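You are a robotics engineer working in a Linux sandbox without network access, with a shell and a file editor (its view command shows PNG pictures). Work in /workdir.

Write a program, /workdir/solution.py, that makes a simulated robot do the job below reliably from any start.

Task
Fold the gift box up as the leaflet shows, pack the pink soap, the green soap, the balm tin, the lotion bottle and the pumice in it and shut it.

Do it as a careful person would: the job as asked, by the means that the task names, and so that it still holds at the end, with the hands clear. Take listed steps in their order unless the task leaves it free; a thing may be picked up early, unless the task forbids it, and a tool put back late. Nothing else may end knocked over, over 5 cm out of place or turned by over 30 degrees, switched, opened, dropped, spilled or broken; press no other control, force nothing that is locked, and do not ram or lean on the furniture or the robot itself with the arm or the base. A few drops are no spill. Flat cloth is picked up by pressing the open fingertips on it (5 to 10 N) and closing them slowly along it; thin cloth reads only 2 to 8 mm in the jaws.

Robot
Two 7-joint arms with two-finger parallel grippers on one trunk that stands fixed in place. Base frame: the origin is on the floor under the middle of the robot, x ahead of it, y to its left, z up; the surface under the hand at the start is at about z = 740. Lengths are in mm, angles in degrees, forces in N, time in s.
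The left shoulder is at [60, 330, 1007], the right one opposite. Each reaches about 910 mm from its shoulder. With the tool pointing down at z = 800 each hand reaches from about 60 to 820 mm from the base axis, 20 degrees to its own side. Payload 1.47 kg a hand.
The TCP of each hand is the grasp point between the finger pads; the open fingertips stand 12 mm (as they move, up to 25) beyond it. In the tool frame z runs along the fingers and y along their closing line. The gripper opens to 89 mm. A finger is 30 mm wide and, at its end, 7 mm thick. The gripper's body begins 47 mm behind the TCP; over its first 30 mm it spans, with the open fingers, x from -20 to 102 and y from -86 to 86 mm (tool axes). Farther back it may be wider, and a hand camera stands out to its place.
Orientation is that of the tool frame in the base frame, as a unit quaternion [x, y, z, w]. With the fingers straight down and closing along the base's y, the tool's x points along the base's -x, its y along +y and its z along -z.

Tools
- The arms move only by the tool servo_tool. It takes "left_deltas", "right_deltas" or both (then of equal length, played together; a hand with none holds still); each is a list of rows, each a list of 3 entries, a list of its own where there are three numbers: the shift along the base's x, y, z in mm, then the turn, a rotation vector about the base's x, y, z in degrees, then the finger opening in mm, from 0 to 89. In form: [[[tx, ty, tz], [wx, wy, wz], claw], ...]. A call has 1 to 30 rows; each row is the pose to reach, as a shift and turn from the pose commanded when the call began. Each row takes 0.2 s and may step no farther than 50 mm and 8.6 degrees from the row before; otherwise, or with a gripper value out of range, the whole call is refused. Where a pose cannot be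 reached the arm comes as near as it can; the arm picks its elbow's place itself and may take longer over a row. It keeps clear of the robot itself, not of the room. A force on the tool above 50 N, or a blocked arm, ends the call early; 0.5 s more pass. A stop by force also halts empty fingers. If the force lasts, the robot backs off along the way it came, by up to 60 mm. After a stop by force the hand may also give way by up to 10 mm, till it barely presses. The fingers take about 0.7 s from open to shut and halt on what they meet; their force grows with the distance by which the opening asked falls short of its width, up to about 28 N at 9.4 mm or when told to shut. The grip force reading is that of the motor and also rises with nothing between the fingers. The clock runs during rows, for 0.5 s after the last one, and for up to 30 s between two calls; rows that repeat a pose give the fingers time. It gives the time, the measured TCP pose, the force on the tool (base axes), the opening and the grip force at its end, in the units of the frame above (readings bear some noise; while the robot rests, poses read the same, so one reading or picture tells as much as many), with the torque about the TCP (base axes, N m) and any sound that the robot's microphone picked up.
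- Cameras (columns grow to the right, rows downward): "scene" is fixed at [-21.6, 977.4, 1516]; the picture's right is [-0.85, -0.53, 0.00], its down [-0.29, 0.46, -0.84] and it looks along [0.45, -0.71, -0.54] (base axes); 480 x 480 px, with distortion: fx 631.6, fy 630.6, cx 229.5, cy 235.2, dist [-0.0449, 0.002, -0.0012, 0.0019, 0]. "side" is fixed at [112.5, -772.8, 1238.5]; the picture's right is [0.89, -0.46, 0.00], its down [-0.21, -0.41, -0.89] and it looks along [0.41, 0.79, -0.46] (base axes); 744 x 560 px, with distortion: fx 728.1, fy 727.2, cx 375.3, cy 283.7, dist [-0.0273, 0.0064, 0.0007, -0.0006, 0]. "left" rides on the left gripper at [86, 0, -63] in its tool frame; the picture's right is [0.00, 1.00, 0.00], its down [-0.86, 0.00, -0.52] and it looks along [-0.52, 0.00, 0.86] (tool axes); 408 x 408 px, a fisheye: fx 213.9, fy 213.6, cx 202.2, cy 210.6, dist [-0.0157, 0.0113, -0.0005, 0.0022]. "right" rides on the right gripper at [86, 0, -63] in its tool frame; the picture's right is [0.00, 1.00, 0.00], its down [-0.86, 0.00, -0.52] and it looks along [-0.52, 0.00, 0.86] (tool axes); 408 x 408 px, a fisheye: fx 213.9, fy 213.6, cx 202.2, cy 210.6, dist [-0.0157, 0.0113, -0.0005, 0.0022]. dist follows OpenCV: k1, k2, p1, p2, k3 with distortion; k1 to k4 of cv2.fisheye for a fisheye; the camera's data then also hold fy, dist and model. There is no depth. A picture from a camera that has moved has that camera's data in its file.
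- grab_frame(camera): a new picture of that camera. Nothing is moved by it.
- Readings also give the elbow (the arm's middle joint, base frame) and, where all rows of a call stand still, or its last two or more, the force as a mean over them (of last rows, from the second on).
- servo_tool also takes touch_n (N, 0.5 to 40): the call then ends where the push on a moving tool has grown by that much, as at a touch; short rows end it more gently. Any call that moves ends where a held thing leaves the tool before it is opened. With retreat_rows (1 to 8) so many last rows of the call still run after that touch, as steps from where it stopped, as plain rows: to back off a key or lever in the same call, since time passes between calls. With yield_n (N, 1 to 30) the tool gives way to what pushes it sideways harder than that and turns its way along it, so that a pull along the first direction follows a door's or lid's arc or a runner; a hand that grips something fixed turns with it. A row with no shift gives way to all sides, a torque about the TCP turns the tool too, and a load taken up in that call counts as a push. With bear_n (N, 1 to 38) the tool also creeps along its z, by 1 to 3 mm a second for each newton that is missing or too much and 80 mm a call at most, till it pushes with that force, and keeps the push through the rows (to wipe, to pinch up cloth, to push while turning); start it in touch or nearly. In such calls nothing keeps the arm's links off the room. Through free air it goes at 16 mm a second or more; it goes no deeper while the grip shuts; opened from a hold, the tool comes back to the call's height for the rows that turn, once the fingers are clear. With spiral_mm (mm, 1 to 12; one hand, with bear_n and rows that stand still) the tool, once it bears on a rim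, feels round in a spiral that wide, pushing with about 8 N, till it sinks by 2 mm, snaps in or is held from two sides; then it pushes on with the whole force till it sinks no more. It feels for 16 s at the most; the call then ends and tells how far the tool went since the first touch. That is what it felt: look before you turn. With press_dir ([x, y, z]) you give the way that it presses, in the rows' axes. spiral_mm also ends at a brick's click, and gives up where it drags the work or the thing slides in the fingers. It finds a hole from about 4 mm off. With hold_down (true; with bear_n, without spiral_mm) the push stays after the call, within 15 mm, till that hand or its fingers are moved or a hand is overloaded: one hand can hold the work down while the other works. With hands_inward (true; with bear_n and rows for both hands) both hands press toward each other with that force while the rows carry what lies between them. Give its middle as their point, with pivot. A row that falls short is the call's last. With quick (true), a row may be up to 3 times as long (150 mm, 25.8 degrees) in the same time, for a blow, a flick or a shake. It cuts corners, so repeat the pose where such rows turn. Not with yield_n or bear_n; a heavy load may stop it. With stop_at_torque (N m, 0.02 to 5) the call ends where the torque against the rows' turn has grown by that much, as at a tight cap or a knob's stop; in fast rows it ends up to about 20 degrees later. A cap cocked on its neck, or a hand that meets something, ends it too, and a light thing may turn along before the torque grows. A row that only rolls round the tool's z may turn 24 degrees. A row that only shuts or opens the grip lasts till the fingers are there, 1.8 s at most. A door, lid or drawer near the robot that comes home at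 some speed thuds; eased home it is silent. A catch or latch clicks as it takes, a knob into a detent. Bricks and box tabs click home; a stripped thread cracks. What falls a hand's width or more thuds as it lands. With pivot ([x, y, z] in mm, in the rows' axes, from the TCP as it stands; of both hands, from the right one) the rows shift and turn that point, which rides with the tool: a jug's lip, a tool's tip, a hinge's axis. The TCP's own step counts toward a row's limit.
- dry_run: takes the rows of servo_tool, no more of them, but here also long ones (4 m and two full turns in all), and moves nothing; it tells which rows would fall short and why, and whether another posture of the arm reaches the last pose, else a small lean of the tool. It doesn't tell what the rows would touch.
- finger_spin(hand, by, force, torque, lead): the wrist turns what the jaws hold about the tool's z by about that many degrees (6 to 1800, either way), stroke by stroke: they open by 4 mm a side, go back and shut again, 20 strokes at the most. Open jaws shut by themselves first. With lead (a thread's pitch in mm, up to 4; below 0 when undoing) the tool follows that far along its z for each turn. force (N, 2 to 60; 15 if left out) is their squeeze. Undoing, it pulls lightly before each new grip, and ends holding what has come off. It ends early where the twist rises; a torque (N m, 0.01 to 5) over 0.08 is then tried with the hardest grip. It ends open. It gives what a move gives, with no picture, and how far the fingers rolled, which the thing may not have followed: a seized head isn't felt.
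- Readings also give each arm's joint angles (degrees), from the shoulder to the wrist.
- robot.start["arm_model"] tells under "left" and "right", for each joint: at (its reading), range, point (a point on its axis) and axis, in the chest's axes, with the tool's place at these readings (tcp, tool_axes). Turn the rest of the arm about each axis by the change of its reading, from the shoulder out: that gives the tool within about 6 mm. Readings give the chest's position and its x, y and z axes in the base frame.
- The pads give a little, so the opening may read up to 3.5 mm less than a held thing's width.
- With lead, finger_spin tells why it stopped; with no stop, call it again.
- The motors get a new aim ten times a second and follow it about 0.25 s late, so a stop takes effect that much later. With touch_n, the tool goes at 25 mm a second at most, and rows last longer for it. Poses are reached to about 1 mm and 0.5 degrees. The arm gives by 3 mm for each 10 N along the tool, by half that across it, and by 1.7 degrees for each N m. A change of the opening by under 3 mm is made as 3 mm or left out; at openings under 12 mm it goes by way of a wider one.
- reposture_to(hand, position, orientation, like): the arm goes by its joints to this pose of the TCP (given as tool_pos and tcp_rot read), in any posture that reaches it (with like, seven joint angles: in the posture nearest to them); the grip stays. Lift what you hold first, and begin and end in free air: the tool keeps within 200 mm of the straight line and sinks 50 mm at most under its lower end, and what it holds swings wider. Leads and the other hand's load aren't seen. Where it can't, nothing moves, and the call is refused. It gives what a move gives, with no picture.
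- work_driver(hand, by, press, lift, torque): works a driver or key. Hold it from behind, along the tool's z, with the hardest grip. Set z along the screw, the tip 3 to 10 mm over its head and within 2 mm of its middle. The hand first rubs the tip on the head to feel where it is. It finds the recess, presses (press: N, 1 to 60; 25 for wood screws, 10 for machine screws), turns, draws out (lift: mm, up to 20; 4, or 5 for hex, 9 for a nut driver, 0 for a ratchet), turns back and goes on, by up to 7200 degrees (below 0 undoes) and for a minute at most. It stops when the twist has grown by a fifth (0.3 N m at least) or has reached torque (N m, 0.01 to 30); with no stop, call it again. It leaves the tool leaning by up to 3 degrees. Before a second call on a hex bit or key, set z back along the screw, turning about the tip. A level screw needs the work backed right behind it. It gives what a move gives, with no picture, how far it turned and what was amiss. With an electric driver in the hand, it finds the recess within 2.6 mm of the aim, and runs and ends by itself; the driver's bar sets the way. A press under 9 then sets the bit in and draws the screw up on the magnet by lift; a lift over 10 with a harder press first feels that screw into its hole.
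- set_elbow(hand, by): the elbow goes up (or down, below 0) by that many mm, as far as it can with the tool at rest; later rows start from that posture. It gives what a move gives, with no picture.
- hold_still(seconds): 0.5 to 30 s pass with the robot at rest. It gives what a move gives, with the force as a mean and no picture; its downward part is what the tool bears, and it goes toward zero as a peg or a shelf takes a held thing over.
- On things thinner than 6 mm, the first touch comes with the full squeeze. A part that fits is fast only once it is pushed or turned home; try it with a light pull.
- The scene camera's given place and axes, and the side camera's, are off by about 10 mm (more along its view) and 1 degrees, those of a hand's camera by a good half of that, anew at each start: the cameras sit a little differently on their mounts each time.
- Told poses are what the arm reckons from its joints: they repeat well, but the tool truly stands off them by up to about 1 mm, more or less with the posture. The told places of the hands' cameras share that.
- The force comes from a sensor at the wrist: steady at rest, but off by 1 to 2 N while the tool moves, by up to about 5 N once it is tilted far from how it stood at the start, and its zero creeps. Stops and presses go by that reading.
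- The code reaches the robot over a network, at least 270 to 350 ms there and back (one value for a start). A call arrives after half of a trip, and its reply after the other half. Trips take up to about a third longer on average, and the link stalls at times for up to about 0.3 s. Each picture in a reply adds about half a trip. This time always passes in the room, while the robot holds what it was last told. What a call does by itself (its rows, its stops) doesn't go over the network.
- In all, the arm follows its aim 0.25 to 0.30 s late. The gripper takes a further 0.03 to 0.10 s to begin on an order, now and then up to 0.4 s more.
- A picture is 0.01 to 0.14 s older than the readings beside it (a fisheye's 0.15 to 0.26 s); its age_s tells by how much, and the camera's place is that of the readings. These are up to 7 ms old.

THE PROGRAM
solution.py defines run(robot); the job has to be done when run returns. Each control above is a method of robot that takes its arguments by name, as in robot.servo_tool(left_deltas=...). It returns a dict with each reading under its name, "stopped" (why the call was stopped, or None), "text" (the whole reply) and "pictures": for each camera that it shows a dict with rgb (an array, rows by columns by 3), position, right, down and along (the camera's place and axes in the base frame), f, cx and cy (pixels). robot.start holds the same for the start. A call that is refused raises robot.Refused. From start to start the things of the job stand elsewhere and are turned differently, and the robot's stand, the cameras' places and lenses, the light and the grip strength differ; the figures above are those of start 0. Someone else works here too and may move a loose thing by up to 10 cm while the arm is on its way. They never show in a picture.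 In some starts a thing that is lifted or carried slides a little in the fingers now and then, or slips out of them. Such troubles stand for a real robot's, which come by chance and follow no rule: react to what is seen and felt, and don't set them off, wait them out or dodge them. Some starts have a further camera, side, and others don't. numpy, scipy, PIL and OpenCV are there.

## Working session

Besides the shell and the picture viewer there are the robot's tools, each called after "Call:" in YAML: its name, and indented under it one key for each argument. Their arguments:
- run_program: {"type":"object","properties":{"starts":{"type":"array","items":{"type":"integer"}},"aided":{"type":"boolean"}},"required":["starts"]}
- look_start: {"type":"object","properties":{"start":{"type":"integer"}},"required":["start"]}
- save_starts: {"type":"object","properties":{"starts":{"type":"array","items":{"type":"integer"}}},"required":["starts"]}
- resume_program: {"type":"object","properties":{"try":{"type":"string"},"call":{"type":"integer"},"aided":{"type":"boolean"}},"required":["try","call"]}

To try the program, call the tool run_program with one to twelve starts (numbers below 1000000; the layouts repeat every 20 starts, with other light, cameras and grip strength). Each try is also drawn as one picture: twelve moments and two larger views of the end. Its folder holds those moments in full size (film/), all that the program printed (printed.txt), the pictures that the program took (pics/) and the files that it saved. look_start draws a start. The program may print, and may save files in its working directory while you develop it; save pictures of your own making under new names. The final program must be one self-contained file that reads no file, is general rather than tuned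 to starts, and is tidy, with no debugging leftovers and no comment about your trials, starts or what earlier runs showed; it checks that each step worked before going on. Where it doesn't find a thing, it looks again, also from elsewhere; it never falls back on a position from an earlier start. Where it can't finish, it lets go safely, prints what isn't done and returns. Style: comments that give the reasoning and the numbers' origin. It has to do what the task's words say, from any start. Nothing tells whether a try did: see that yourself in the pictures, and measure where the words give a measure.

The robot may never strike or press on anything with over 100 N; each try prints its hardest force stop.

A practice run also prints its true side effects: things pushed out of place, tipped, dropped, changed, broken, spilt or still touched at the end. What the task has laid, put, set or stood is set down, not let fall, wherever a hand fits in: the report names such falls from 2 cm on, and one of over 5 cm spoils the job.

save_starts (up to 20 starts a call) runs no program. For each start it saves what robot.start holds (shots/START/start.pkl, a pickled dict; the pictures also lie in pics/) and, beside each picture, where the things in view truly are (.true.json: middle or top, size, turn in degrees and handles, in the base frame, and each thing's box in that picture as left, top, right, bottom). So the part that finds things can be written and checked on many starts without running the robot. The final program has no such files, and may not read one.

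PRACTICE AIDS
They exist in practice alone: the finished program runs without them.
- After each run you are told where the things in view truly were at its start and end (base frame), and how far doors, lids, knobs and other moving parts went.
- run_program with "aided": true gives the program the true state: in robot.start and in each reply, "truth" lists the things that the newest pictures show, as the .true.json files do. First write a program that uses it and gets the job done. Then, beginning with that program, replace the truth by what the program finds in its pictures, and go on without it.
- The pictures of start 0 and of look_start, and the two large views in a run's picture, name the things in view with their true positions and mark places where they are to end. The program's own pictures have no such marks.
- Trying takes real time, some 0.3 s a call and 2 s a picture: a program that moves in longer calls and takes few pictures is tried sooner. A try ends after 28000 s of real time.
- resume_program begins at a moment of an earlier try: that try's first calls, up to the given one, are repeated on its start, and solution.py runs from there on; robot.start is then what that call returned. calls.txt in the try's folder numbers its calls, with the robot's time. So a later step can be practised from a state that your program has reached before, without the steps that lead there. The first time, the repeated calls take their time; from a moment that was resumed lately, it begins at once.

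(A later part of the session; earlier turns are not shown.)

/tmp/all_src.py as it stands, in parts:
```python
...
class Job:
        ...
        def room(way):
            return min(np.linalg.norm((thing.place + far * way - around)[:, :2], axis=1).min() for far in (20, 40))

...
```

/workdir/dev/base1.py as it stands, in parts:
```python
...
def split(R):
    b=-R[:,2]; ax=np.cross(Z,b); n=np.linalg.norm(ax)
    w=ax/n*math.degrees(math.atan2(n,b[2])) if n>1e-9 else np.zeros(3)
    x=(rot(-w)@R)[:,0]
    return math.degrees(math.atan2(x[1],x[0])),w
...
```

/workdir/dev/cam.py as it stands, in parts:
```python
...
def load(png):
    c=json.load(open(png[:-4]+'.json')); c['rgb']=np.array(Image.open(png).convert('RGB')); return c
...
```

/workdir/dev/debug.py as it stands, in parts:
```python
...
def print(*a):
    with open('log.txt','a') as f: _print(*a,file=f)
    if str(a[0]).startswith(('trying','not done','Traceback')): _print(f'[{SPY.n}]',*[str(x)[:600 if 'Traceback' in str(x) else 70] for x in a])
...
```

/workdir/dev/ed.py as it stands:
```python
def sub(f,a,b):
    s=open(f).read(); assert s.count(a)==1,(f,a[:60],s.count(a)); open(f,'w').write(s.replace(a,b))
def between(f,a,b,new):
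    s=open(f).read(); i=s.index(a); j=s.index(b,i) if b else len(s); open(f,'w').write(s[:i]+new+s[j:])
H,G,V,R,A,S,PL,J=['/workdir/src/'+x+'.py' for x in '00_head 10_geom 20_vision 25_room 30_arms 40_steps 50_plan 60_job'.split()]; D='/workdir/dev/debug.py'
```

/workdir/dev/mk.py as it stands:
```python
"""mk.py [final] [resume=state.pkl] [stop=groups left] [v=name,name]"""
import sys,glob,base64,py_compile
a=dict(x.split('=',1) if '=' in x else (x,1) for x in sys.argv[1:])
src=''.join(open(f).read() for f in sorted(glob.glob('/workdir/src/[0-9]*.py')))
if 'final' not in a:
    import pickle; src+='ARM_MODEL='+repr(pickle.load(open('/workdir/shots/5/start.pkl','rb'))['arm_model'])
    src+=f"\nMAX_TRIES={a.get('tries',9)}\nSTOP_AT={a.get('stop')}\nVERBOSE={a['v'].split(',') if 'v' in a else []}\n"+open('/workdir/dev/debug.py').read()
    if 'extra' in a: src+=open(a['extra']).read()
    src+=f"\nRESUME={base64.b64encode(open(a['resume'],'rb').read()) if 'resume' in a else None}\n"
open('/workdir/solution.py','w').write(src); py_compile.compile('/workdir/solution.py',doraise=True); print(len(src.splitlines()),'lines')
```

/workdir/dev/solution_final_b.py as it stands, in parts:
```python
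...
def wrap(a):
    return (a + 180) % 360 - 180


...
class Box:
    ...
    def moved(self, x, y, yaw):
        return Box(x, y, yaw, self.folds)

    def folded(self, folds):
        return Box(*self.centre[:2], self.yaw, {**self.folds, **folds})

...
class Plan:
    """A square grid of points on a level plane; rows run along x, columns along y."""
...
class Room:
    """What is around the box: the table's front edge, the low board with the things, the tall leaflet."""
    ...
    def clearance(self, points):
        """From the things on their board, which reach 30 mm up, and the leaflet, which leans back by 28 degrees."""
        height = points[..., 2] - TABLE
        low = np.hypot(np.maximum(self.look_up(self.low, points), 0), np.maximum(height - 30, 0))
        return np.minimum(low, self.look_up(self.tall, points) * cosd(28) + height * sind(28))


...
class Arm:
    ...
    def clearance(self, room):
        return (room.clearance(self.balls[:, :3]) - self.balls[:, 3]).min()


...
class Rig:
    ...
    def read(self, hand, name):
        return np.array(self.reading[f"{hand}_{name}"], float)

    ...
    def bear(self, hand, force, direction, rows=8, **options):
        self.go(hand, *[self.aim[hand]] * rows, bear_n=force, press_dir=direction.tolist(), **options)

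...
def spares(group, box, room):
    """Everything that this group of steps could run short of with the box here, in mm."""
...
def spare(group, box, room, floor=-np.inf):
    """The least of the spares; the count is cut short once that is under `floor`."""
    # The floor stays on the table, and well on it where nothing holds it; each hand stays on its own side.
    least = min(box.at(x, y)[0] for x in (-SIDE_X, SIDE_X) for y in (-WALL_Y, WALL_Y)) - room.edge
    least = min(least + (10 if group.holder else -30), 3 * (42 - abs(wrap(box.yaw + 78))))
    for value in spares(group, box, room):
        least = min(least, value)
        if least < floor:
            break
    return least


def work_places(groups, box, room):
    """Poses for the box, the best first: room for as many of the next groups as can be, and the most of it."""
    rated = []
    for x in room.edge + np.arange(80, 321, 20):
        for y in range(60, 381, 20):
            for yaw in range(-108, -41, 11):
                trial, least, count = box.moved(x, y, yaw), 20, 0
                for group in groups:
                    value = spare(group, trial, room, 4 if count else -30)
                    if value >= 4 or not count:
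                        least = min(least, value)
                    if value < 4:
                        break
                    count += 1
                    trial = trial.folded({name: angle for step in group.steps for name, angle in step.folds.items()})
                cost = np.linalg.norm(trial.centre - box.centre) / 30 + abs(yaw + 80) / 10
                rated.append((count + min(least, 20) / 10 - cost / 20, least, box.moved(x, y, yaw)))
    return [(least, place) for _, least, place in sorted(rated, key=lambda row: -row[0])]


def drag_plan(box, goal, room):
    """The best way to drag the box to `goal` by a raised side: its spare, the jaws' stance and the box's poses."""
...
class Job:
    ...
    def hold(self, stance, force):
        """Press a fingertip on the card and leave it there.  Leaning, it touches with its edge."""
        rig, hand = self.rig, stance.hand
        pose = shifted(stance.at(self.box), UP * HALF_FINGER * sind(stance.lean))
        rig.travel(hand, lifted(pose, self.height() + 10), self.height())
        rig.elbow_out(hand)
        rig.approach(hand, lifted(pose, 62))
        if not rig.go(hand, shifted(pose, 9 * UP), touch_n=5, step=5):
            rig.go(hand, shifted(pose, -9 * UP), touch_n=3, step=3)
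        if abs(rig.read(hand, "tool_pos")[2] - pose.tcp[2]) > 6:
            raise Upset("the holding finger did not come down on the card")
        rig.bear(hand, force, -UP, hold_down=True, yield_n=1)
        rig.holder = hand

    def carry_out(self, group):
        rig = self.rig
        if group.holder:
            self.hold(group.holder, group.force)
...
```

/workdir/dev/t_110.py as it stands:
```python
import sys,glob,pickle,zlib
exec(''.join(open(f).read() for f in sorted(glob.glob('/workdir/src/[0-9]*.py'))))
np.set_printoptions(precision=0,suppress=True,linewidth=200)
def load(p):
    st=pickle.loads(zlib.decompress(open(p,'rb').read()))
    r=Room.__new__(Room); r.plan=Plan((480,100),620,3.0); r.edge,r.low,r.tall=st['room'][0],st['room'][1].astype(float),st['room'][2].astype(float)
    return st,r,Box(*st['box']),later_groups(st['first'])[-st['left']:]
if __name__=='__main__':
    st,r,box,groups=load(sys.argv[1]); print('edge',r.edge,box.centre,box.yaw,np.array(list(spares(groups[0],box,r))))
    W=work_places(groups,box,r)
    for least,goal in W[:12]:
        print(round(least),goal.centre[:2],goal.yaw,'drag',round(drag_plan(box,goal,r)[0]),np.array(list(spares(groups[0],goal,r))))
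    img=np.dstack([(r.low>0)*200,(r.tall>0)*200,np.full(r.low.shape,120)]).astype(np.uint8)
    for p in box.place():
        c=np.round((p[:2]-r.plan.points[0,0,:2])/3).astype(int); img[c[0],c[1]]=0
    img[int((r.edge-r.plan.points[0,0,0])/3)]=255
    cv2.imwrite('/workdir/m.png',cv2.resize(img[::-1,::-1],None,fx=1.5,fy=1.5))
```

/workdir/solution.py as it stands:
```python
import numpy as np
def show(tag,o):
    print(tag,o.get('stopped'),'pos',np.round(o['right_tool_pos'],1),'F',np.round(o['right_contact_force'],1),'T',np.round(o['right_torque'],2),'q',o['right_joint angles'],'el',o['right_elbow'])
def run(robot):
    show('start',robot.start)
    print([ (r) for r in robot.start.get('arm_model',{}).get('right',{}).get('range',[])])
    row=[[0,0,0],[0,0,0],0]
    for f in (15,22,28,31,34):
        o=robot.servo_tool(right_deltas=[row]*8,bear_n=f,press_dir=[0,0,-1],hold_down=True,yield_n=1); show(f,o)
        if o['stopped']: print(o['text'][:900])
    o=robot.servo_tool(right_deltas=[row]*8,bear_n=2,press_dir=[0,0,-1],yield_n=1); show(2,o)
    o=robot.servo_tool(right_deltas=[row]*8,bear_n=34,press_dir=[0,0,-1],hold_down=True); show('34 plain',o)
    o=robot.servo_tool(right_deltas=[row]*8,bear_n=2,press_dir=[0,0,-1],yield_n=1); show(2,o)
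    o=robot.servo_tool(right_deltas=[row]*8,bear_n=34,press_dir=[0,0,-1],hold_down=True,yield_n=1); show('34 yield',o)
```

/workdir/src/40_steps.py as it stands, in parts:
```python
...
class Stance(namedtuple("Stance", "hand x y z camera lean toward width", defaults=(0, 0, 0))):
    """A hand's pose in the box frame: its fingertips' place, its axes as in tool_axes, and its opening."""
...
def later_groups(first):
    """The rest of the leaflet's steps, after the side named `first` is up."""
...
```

Call:
resume_program:
  try: "081_start111"
  call: 266
  aided: true

```text
start 111: the program ran to its end; ended at 605 s after 9 calls; force stops 0; side effects: gift box lid is still touched; picture: runs/083_start111/film.png
truly, at the start (base frame, mm): gift box middle [366.0, 291.0, 741.0], turned -63.0 degrees; pink soap middle [335.0, -36.0, 759.0], turned -73.0 degrees; gift box inside top [367.0, 292.0, 743.0], turned -63.0 degrees; green soap middle [446.0, -128.0, 759.0], turned -73.0 degrees; balm tin middle [364.0, -153.0, 758.0], turned -73.0 degrees; lotion bottle middle [413.0, -18.0, 759.0], turned -73.0 degrees; pumice middle [491.0, 0.0, 759.0], turned -73.0 degrees; gift box right side middle [420.0, 183.0, 741.0], turned to 0.0 degrees (shut 90.0, open 0.0); gift box right back ear middle [507.0, 227.0, 741.0], turned to 0.0 degrees (shut 90.0, open 0.0); gift box right front ear middle [331.0, 138.0, 741.0], turned to -0.0 degrees (shut 90.0, open 0.0); gift box back wall middle [454.0, 335.0, 741.0], turned to -0.0 degrees (shut 90.0, open 0.0); gift box front wall middle [278.0, 247.0, 741.0], turned to -0.0 degrees (shut 90.0, open 0.0); gift box fittings board middle [441.0, -77.0, 744.0], turned -73.0 degrees; gift box wall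 top middle [254.0, 234.0, 741.0], turned to -0.0 degrees (shut 90.0, open 0.0); gift box right lid wing middle [589.0, 280.0, 741.0], turned to 0.0 degrees (shut 90.0, open 0.0); gift box inner wall middle [230.0, 222.0, 741.0], turned to -0.0 degrees (shut 90.0, open 0.0)
truly, at the end (base frame, mm): gift box middle [398.0, 265.0, 742.0], turned -75.0 degrees; pink soap middle [335.0, -36.0, 759.0], turned -73.0 degrees; gift box inside top [399.0, 265.0, 743.0], turned -75.0 degrees; green soap middle [446.0, -128.0, 759.0], turned -73.0 degrees; balm tin middle [364.0, -153.0, 758.0], turned -73.0 degrees; lotion bottle middle [413.0, -18.0, 759.0], turned -73.0 degrees; pumice middle [491.0, 0.0, 759.0], turned -73.0 degrees; gift box lid middle [582.0, 316.0, 741.0], turned to 0.1 degrees (shut 90.0, open 0.0); gift box right lid wing middle [614.0, 211.0, 742.0], turned to 0.6 degrees (shut 90.0, open 0.0); gift box back wall middle [492.0, 291.0, 741.0], turned to -0.1 degrees (shut 90.0, open 0.0); gift box right back ear middle [488.0, 217.0, 766.0], turned to 82.4 degrees (shut 90.0, open 0.0); gift box lid flap middle [667.0, 340.0, 742.0], turned to 0.3 degrees (shut 90.0, open 0.0); gift box left back ear middle [452.0, 353.0, 766.0], turned to 78.6 degrees (shut 90.0, open 0.0); gift box left lid wing middle [555.0, 423.0, 742.0], turned to 0.2 degrees (shut 90.0, open 0.0); gift box right side middle [424.0, 171.0, 766.0], turned to 88.8 degrees (shut 90.0, open 0.0); gift box left side middle [372.0, 358.0, 766.0], turned to 89.8 degrees (shut 90.0, open 0.0)
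truly, parts that move: gift box right side turns from 90 (shut) to 0 (open) degrees: 0 at the start, 0 to 138.3 on the way, 88.8 at the end; gift box right back ear turns from 90 (shut) to 0 (open) degrees: 0 at the start, -7.8 to 157.5 on the way, 82.4 at the end; gift box right front ear turns from 90 (shut) to 0 (open) degrees: -0 at the start, -7.8 to 156.9 on the way, 89.6 at the end; gift box back wall turns from 90 (shut) to 0 (open) degrees: -0 at the start, -0.4 to 0.4 on the way, -0.1 at the end; gift box front wall turns from 90 (shut) to 0 (open) degrees: -0 at the start, -0.2 to 90.7 on the way, 89.5 at the end; gift box wall top turns from 90 (shut) to 0 (open) degrees: -0 at the start, -0 to 79.7 on the way, 77.8 at the end; gift box right lid wing turns from 90 (shut) to 0 (open) degrees: 0 at the start, 0 to 0.6 on the way, 0.6 at the end; gift box inner wall turns from 90 (shut) to 0 (open) degrees: -0 at the start, -0 to 126.3 on the way, 101.2 at the end
ft_mean force: [-0.65, -0.07, -0.7]
left_torque: [-0.02, -0.1, 0.02]
left_width: 0.0
left_gripper_force: 23.0
left_joint angles: [-19.4, -11.7, 0.9, 135.3, 16.0, 62.6, 63.1]
left_elbow: [53.1, 326.1, 1305.1]
right_tool_pos: [567.6, 254.4, 770.4]
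right_tcp_rot: [-0.517, 0.814, 0.209, 0.163]
right_contact_force: [-1.7, -1.6, -0.1]
right_mean force: [-1.6, -0.82, 29.99]
right_torque: [0.28, -0.11, -0.04]
right_width: 0.0
right_gripper_force: 19.6
right_joint angles: [44.4, 62.2, 2.2, 62.9, 31.2, 34.3, 137.5]
right_elbow: [260.9, -129.9, 1096.9]
right joints allow a turn about the tool's z of: [40.0, -350.0]
chest position: [0.1, -0.0, 1007.0]
chest axes: [[1.0, 0.0, 0.0], [0.0, 1.0, 0.0], [0.0, 0.0, 1.0]]
stops so far: 1
stopped in row 8 (right hand): the arm was
34 stopped in row 8 (right hand): the arm was blocked; the commanded pose is now the measured one pos [569.5 255.8 770.2] F [-1.6 -1.8  0.3] T [ 0.31 -0.15 -0.05] q [43.9, 62.3, 3.1, 63.2, 32.0, 33.0, 136.1] el [262.1, -131.1, 1097.0]
time: 594.5
left_tool_pos: [429.9, 400.7, 932.1]
left_tcp_rot: [0.702, 0.7, -0.094, 0.09]
left_contact_force: [-0.6, 0.1, -0.8]
left_mean force: [-0.7, -0.12, -0.66]
left_torque: [-0.03, -0.08, 0.01]
left_width: 0.0
left_gripper_force: 22.7
left_joint angles: [-19.4, -11.7, 0.9, 135.3, 16.0, 62.6, 63.1]
left_elbow: [53.1, 326.1, 1305.1]
right_tool_pos: [569.5, 255.8, 770.2]
right_tcp_rot: [-0.516, 0.811, 0.216, 0.172]
right_contact_force: [-1.6, -1.8, 0.3]
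right_mean force: [-4.89, -4.68, 21.3]
right_torque: [0.31, -0.15, -0.05]
right_width: 0.0
right_gripper_force: 19.1
right_joint angles: [43.9, 62.3, 3.1, 63.2, 32.0, 33.0, 136.1]
right_elbow: [262.1, -131.1, 1097.0]
right joints allow a turn about the tool's z of: [40.0, -350.0]
chest position: [0.1, -0.0, 1007.0]
chest axes: [[1.0, 0.0, 0.0], [0.0, 1.0, 0.0], [0.0, 0.0, 1.0]]
stops so far: 2
stopped in row 8 (right hand): the arm was
2 None pos [569.9 256.  770.1] F [-2.4 -1.8  2.4] T [ 0.23 -0.14 -0.07] q [43.9, 62.4, 3.1, 63.0, 32.0, 33.0, 136.1] el [262.9, -131.0, 1095.8]
34 plain None pos [574.  259.9 769.4] F [-11.7 -11.4  32.8] T [ 0.14  0.2  -0.03] q [43.6, 63.6, 3.7, 61.6, 32.4, 32.1, 135.2] el [265.0, -130.0, 1090.0]
2 None pos [570.4 256.2 770.2] F [ 0.3 -0.2  3.1] T [ 0.3  -0.17 -0.05] q [44.1, 62.6, 2.7, 62.6, 31.9, 33.6, 136.6] el [261.9, -130.1, 1095.0]
34 yield None pos [571.3 256.8 769.3] F [-3.5 -2.7 31.7] T [ 0.3   0.   -0.03] q [43.4, 62.7, 3.9, 63.1, 32.9, 32.2, 135.0] el [264.0, -132.1, 1095.0]
```

```bash
cd /workdir && grep -n "^start\|^\[\|^[0-9]" runs/083_start111/printed.txt | cut -c1-300; python3 -c "
import pickle
m=pickle.load(open('shots/5/start.pkl','rb'))['arm_model']['right']; print(m['range'])"
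```

```text
1:start stopped in row 5 (right hand): the force on the tool changed by as much as was asked; the commanded pose now lies on the row's line, as far along as the tool got pos [565.8 253.4 770.8] F [-0.9 -0.9 -1.1] T [ 0.29 -0.16 -0.05] q [45.1, 61.5, 1.6, 63.9, 30.4, 33.8, 137.9] el [258.0, -128.9, 1
2:[[-175.0, 175.0], [-116.0, 118.0], [-175.0, 175.0], [-3.0, 181.0], [-175.0, 175.0], [-95.0, 178.0], [-175.0, 175.0]]
3:15 None pos [567.1 255.  769.8] F [-2.3 -1.9 14.4] T [ 0.23 -0.09 -0.04] q [45.1, 62.0, 1.7, 63.5, 30.5, 33.4, 137.6] el [258.9, -127.8, 1097.9]
4:22 None pos [567.1 254.9 769.7] F [-1.7 -1.8 21.3] T [ 0.25 -0.11 -0.04] q [45.0, 62.0, 1.8, 63.6, 30.7, 33.2, 137.5] el [258.9, -129.3, 1098.0]
5:28 None pos [567.2 254.8 769.6] F [-1.8 -1.1 27.9] T [ 0.26 -0.02 -0.02] q [44.9, 62.1, 1.9, 63.4, 30.8, 33.4, 137.5] el [260.0, -129.0, 1098.0]
6:31 stopped in row 8 (right hand): the arm was blocked; the commanded pose is now the measured one pos [567.6 254.4 770.4] F [-1.7 -1.6 -0.1] T [ 0.28 -0.11 -0.04] q [44.4, 62.2, 2.2, 62.9, 31.2, 34.3, 137.5] el [260.9, -129.9, 1096.9]
31:34 stopped in row 8 (right hand): the arm was blocked; the commanded pose is now the measured one pos [569.5 255.8 770.2] F [-1.6 -1.8  0.3] T [ 0.31 -0.15 -0.05] q [43.9, 62.3, 3.1, 63.2, 32.0, 33.0, 136.1] el [262.1, -131.1, 1097.0]
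56:2 None pos [569.9 256.  770.1] F [-2.4 -1.8  2.4] T [ 0.23 -0.14 -0.07] q [43.9, 62.4, 3.1, 63.0, 32.0, 33.0, 136.1] el [262.9, -131.0, 1095.8]
57:34 plain None pos [574.  259.9 769.4] F [-11.7 -11.4  32.8] T [ 0.14  0.2  -0.03] q [43.6, 63.6, 3.7, 61.6, 32.4, 32.1, 135.2] el [265.0, -130.0, 1090.0]
58:2 None pos [570.4 256.2 770.2] F [ 0.3 -0.2  3.1] T [ 0.3  -0.17 -0.05] q [44.1, 62.6, 2.7, 62.6, 31.9, 33.6, 136.6] el [261.9, -130.1, 1095.0]
59:34 yield None pos [571.3 256.8 769.3] F [-3.5 -2.7 31.7] T [ 0.3   0.   -0.03] q [43.4, 62.7, 3.9, 63.1, 32.9, 32.2, 135.0] el [264.0, -132.1, 1095.0]
[[-175.0, 175.0], [-116.0, 118.0], [-175.0, 175.0], [-3.0, 181.0], [-175.0, 175.0], [-95.0, 178.0], [-175.0, 175.0]]
```

```bash
cd /workdir && cat > /tmp/t1.py <<'EOF'
import sys; sys.argv=['x']
exec(open('/workdir/dev/t_110.py').read().split("if __name__")[0])
st,r,box,groups=load('/workdir/runs/081_start110/state_331.pkl')
g=groups[0]
for b in (box,box.moved(413,260,-97),box.moved(433,300,-108),box.moved(433,280,-75),box.moved(413,300,-75),box.moved(413,320,-86)):
    print(b.centre[:2],b.yaw,np.array(list(spares(g,b,r))))
    for cam,lean,tw in ((180,25,180),(150,25,180),(120,25,180),(90,25,180),(210,25,180),(240,25,180),(270,25,180),(150,25,150),(210,25,210),(120,25,120),(180,15,180),(140,20,140)):
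        h=Stance('left',-20,190,CARD,cam,lean,tw); a=Arm('left',h.at(b))
        gaps=[Arm(s.hand,s.at(b)).gap(a) for st_ in g.steps for s in st_.stances]
        print('   ',cam,lean,tw,'spare %.0f roll %.0f clear %.0f gap %.0f'%(a.spare,a.roll,a.clearance(r),min(gaps)))
EOF
python3 /tmp/t1.py; grep -n "== group\|spare\|trying\|carry_out\|see2" runs/081_start110/log.txt | sed -n 14,60p | cut -c1-170
```

```text
[429. 216.] -74.655448544878 [ 58. 164. -45. 257. 309. -63. 130. -63. 130. -47.  21. 370.  23. 167.  32. 156.  55. 220.  62.]
    180 25 180 spare 186 roll 78 clear 205 gap 48
    150 25 180 spare 186 roll 48 clear 204 gap 47
    120 25 180 spare 186 roll 18 clear 198 gap 48
    90 25 180 spare 186 roll -12 clear 184 gap 57
    210 25 180 spare 186 roll 108 clear 205 gap 53
    240 25 180 spare 186 roll 138 clear 205 gap 55
    270 25 180 spare 186 roll 168 clear 203 gap 44
    150 25 150 spare 130 roll 57 clear 204 gap 45
    210 25 210 spare 233 roll 103 clear 202 gap 22
    120 25 120 spare 80 roll 37 clear 165 gap 39
    180 15 180 spare 182 roll 91 clear 204 gap 24
    140 20 140 spare 124 roll 53 clear 201 gap 34
[413. 260.] -97 [ 22. 150.  -6. 257. 240.   2. 130.   2. 130.  31.  22. 370.  29. 166.  23. 146.  20. 215. 132.]
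    180 25 180 spare 150 roll 64 clear 177 gap 48
    150 25 180 spare 150 roll 34 clear 175 gap 47
    120 25 180 spare 150 roll 4 clear 173 gap 48
    90 25 180 spare 150 roll -26 clear 174 gap 54
    210 25 180 spare 150 roll 94 clear 178 gap 53
    240 25 180 spare 150 roll 124 clear 175 gap 54
    270 25 180 spare 150 roll 154 clear 174 gap 44
    150 25 150 spare 96 roll 45 clear 174 gap 45
    210 25 210 spare 205 roll 86 clear 176 gap 12
    120 25 120 spare 57 roll 24 clear 146 gap 39
    180 15 180 spare 159 roll 74 clear 175 gap 15
    140 20 140 spare 98 roll 39 clear 168 gap 34
[433. 300.] -108 [ 22. 114.   8. 257. 223.   4. 130.   4. 130.  39.  23. 370.   4. 163.  -1. 124.  -5. 163. 129.]
    180 25 180 spare 114 roll 58 clear 179 gap 46
    150 25 180 spare 114 roll 28 clear 161 gap 46
    120 25 180 spare 114 roll -2 clear 148 gap 46
    90 25 180 spare 114 roll -32 clear 160 gap 46
    210 25 180 spare 114 roll 88 clear 179 gap 46
    240 25 180 spare 114 roll 118 clear 176 gap 46
    270 25 180 spare 114 roll 148 clear 175 gap 44
    150 25 150 spare 64 roll 38 clear 150 gap 42
    210 25 210 spare 170 roll 78 clear 179 gap 12
    120 25 120 spare 33 roll 15 clear 128 gap 16
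    180 15 180 spare 130 roll 65 clear 176 gap 16
    140 20 140 spare 71 roll 31 clear 145 gap 30
[433. 280.] -75 [ 121.  171.  -86.  257.  313. -107.  130. -107.  130.  -88.   22.  370.  -26.  167.  -19.  151.    9.  216.   21.]
    180 25 180 spare 171 roll 73 clear 226 gap 48
    150 25 180 spare 171 roll 43 clear 219 gap 47
    120 25 180 spare 171 roll 13 clear 185 gap 48
    90 25 180 spare 171 roll -17 clear 173 gap 55
    210 25 180 spare 171 roll 103 clear 232 gap 53
    240 25 180 spare 171 roll 133 clear 233 gap 55
    270 25 180 spare 171 roll 163 clear 231 gap 44
    150 25 150 spare 115 roll 53 clear 201 gap 45
    210 25 210 spare 222 roll 97 clear 236 gap 17
    120 25 120 spare 68 roll 33 clear 150 gap 39
    180 15 180 spare 171 roll 85 clear 227 gap 19
    140 20 140 spare 111 roll 48 clear 188 gap 34
[413. 300.] -75 [ 139.  180.  -84.  257.  293. -106.  130. -106.  130.  -86.   24.  370.  -29.  167.  -22.  148.    5.  215.   23.]
    180 25 180 spare 185 roll 70 clear 244 gap 48
    150 25 180 spare 185 roll 40 clear 235 gap 47
    120 25 180 spare 185 roll 10 clear 202 gap 48
    90 25 180 spare 185 roll -20 clear 189 gap 54
    210 25 180 spare 185 roll 100 clear 248 gap 53
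    240 25 180 spare 185 roll 130 clear 251 gap 54
    270 25 180 spare 185 roll 160 clear 246 gap 44
    150 25 150 spare 129 roll 50 clear 216 gap 45
    210 25 210 spare 236 roll 93 clear 252 gap 15
    120 25 120 spare 84 roll 30 clear 168 gap 39
    180 15 180 spare 187 roll 82 clear 245 gap 18
    140 20 140 spare 127 roll 46 clear 206 gap 34
[413. 320.] -86 [124. 159. -52. 257. 270. -81. 130. -81. 130. -54.  30. 370. -22. 166. -21. 146.   4. 215.  52.]
    180 25 180 spare 159 roll 65 clear 229 gap 48
    150 25 180 spare 159 roll 35 clear 208 gap 47
    120 25 180 spare 159 roll 5 clear 179 gap 48
    90 25 180 spare 159 roll -25 clear 172 gap 54
    210 25 180 spare 159 roll 95 clear 232 gap 53
    240 25 180 spare 159 roll 125 clear 241 gap 54
    270 25 180 spare 159 roll 155 clear 229 gap 44
    150 25 150 spare 105 roll 45 clear 190 gap 45
    210 25 210 spare 213 roll 86 clear 244 gap 12
    120 25 120 spare 65 roll 24 clear 146 gap 39
    180 15 180 spare 167 roll 74 clear 233 gap 15
    140 20 140 spare 106 roll 39 clear 180 gap 34
134:[170 381s]   spare -126
137:[183 410s]   see2 528/528 box [573.1 180.4] -75.1 err [-0.3  0.2] -0.1 ls=86/82 lfe=82/82 lbe=80/81 rs=87/82 rfe=80/83 rbe=83/81
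138:[183 410s]   carry_out
189:[248 546s]   see2 567/570 box [567.2 177.8] -75.9 err [-1.  -0.5] 0.1 fw=89/90 wt=80/82 iw=98/97 ls=90/89 lfe=90/90 lbe=80/80 rs=90/89 rfe=90/90 rbe=83/81
190:[248 546s] == group ['flap', 'left wing', 'left back ear']
191:[248 546s]   spare -111
194:[261 576s]   see2 558/558 box [431.6 220. ] -75.2 err [-0.4 -1.3] -0.2 lbe=80/80 rbe=84/81
195:[261 576s]   carry_out
252:[331 715s]   see2 535/543 box [429.2 215.9] -74.7 err [-0.1 -0.8] 0.3 fl=106/103 lbe=96/95 lw=43/44 rbe=84/81
253:[331 715s] == group ['right wing', 'right back ear']
254:[331 715s]   spare -63
257:[344 744s]   see2 538/540 box [412.1 259.8] -97.1 err [-0.6 -2. ] -0.1 fl=106/103 lbe=96/95 lw=44/44 rbe=84/81
258:[344 744s]   carry_out
267:trying again: the finger did not meet the table beside the right wing
270:[367 796s]   see2 534/535 box [409.7 259.7] -97.0 err [-0.6 -1.4] -0.0 fl=106/103 lbe=96/95 lw=44/44 rbe=80/81
271:[367 796s]   spare -5
272:[367 796s]   carry_out
281:trying again: the finger did not meet the table beside the right wing
284:[390 850s]   see2 529/529 box [406.9 260.3] -96.9 err [-0.1 -2.1] 0.1 fl=106/103 lbe=96/95 lw=44/44 rbe=80/81
285:[390 850s]   spare -4
286:[390 850s]   carry_out
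295:trying again: the finger did not meet the table beside the right wing
298:[413 908s]   see2 534/535 box [404.1 260.5] -96.9 err [-0.3 -2. ] 0.1 fl=106/103 lbe=96/95 lw=44/44 rbe=81/81
299:[413 908s]   spare -4
300:[413 908s]   carry_out
309:trying again: the finger did not meet the table beside the right wing
312:[436 965s]   see2 530/531 box [401.2 261. ] -96.9 err [ 0.2 -1.8] 0.1 fl=106/103 lbe=96/95 lw=44/44 rbe=80/80
313:[436 965s]   spare -7
314:[436 965s]   carry_out
```

```bash
cd /workdir && cat > /tmp/e2.py <<'EOF'
exec(open('/workdir/dev/ed.py').read())
sub(PL,'''    # The floor stays on the table, and well on it where nothing holds it; each hand stays on its own side.
    least = min(box.at(x, y)[0] for x in (-SIDE_X, SIDE_X) for y in (-WALL_Y, WALL_Y)) - room.edge
    least = min(least + (10 if group.holder else -30), 3 * (42 - abs(wrap(box.yaw + 78))))
''','''    # The floor stays on the table, and well on it where nothing holds it.  While the work is on the flat lid,
    # the weight lies 65 mm behind the floor's middle and the front may stand out.  Each hand keeps to its side.
    overhang = -30 if not group.holder else 40 if group.holder.y > LID_Y else 10
    least = min(box.at(x, y)[0] for x in (-SIDE_X, SIDE_X) for y in (-WALL_Y, WALL_Y)) - room.edge
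    least = min(least + overhang, 3 * (42 - abs(wrap(box.yaw + 78))))
''')
sub(PL,"np.arange(80, 321, 20)","np.arange(60, 321, 20)")
sub(J,'''        rig.bear(hand, force, -UP, hold_down=True, yield_n=1)
        rig.holder = hand
''','''        try:
            rig.bear(hand, force, -UP, hold_down=True, yield_n=1)
        except Upset:                                # far out, the full force can end with the arm counted as blocked
            rig.bear(hand, 0.8 * force, -UP, hold_down=True, yield_n=1)
        rig.holder = hand
''')
EOF
cp -r src /tmp/src_before_overhang; python3 /tmp/e2.py
cat > dev/t_spares.py <<'EOF'
"""Plan through the later groups from saved states, per layout: least spare of each group and number of drags."""
import sys,glob,pickle,zlib,os
SRC=sys.argv[1]
exec(''.join(open(f).read() for f in sorted(glob.glob(SRC+'/[0-9]*.py'))))
from multiprocessing import Pool
def load(p):
    st=pickle.loads(zlib.decompress(open(p,'rb').read()))
    r=Room.__new__(Room); r.plan=Plan((480,100),620,3.0); r.edge,r.low,r.tall=st['room'][0],st['room'][1].astype(float),st['room'][2].astype(float)
    return st,r
def one(lay):
    for run in sorted(glob.glob('/workdir/runs/*_start*'),reverse=True):
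        if int(run.split('start')[-1])%20!=lay: continue
        for p in sorted(glob.glob(run+'/state_*.pkl')):
            try: st,r=load(p)
            except Exception: continue
            if st.get('left')==8 and st.get('first'):
                box=Box(*st['box']); groups=later_groups(st['first']); o=f'{lay:2d} e{r.edge:.0f}'
                while groups:
                    here=spare(groups[0],box,r); d=''
                    if here<0:
                        for least,goal in work_places(groups,box,r)[:60]:
                            if least>here+4 and drag_plan(box,goal,r)[0]>=0:
                                box=goal; d=f'>({box.centre[0]-r.edge:.0f},{box.centre[1]:.0f},{box.yaw:.0f})'; break
                    o+=f' {d}{spare(groups[0],box,r):.0f}'
                    box=box.folded({n:a for s in groups[0].steps for n,a in s.folds.items()}); groups.pop(0)
                return o
    return f'{lay} none'
with Pool(4) as p: print('\n'.join(p.map(one,range(20))))
EOF
nproc; time python3 dev/t_spares.py /tmp/src_before_overhang; python3 dev/t_spares.py /workdir/src
```

```text
2
 0 e282 12 >(180,120,-75)32 >(220,240,-64)10 >(120,140,-86)10 22 22 9 9
 1 e234 22 >(180,200,-86)23 >(220,280,-64)15 >(120,220,-86)10 22 15 9 9
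 2 e234 >(240,160,-75)28 35 24 >(160,140,-86)31 36 22 49 49
 3 e234 >(180,240,-86)21 36 >(220,260,-64)17 >(100,240,-86)15 15 16 >(140,200,-86)29 29
 4 e282 >(180,220,-86)20 29 >(240,80,-97)16 >(120,140,-86)19 22 22 9 9
 5 e234 >(160,280,-86)20 16 >(240,260,-75)17 >(160,260,-75)24 >(80,260,-86)9 >(80,240,-86)9 >(140,200,-86)29 29
 6 e231 >(200,240,-86)22 33 >(220,240,-64)17 >(140,180,-86)16 22 27 29 17
 7 e333 >(140,140,-75)22 39 >(240,180,-86)14 >(80,140,-86)9 9 9 >(140,140,-86)27 29
 8 e186 11 31 >(240,220,-75)24 >(180,180,-86)31 22 29 40 27
 9 e186 >(240,180,-86)29 29 17 >(160,180,-86)20 35 28 26 33
10 e333 >(100,240,-86)22 29 >(240,180,-75)11 >(100,220,-75)13 >(100,300,-108)-5 >(80,240,-97)-2 >(120,160,-86)9 9
11 e231 >(180,260,-86)15 32 >(240,240,-75)24 >(160,260,-75)28 >(100,260,-86)15 >(100,240,-86)10 >(140,220,-86)21 29
12 e282 >(240,160,-86)38 13 17 >(120,160,-86)30 15 13 9 9
13 e183 13 2 >(240,220,-75)24 >(160,200,-86)9 17 31 13 20
14 e234 >(240,160,-75)22 22 22 >(140,160,-86)36 22 25 29 29
15 e186 >(220,280,-86)14 28 >(260,280,-64)20 >(100,240,-75)13 13 >(160,220,-86)11 6 31
16 e234 >(240,80,-97)16 16 16 >(140,140,-86)20 22 22 29 29
17 e234 >(240,160,-75)23 23 23 >(160,140,-86)20 37 22 49 49
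18 e231 >(240,200,-86)28 22 17 >(140,200,-86)30 22 15 29 29
19 e234 >(240,220,-86)11 39 13 >(140,180,-97)13 13 16 25 25
 0 e282 12 >(180,120,-75)32 >(220,240,-64)10 >(120,140,-86)10 22 22 9 9
 1 e234 22 >(180,200,-86)23 >(220,280,-64)15 >(120,220,-86)10 22 15 9 9
 2 e234 >(240,160,-75)28 35 24 >(160,140,-86)31 36 22 49 49
 3 e234 >(180,240,-86)21 36 >(220,260,-64)17 >(100,240,-86)15 15 16 >(140,200,-86)29 29
 4 e282 >(180,220,-86)20 29 >(240,80,-97)16 >(120,140,-86)19 22 22 9 9
 5 e234 >(160,280,-86)20 16 >(240,260,-75)17 >(80,220,-75)17 12 >(80,240,-86)9 >(140,200,-86)29 29
 6 e231 >(200,240,-86)22 33 >(220,240,-64)17 >(140,180,-86)16 22 27 29 17
 7 e333 >(140,140,-75)22 39 >(240,180,-86)14 >(80,100,-75)23 20 >(140,120,-97)14 25 25
 8 e186 11 31 >(240,220,-75)24 >(180,180,-86)31 22 29 40 27
 9 e186 >(240,180,-86)29 29 17 >(160,180,-86)20 35 28 26 33
10 e333 >(100,240,-86)22 29 >(240,180,-75)11 >(80,220,-75)22 >(60,280,-97)4 >(80,240,-97)-2 >(120,160,-86)9 9
11 e231 >(180,260,-86)15 32 >(240,240,-75)24 >(80,220,-75)14 18 >(100,240,-86)10 >(140,220,-86)21 29
12 e282 >(240,160,-86)38 13 17 >(120,160,-86)30 15 13 9 9
13 e183 13 2 >(240,220,-75)24 >(160,200,-86)9 17 31 13 20
14 e234 >(240,160,-75)22 22 22 >(140,160,-86)36 22 25 29 29
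15 e186 >(220,280,-86)14 28 >(260,280,-64)20 >(100,240,-75)28 22 >(160,220,-86)11 6 31
16 e234 >(240,80,-97)16 16 16 >(140,140,-86)20 22 22 29 29
17 e234 >(240,160,-75)23 23 23 >(160,140,-86)20 37 22 49 49
18 e231 >(240,200,-86)28 22 17 >(140,200,-86)30 22 15 29 29
19 e234 >(240,220,-86)11 39 13 >(140,180,-97)13 13 16 25 25
real	3m6.582s
user	6m1.395s
sys	0m0.365s
```

```bash
cd /workdir && python3 dev/mk.py v=all tries=4
```

```text
1817 lines
```

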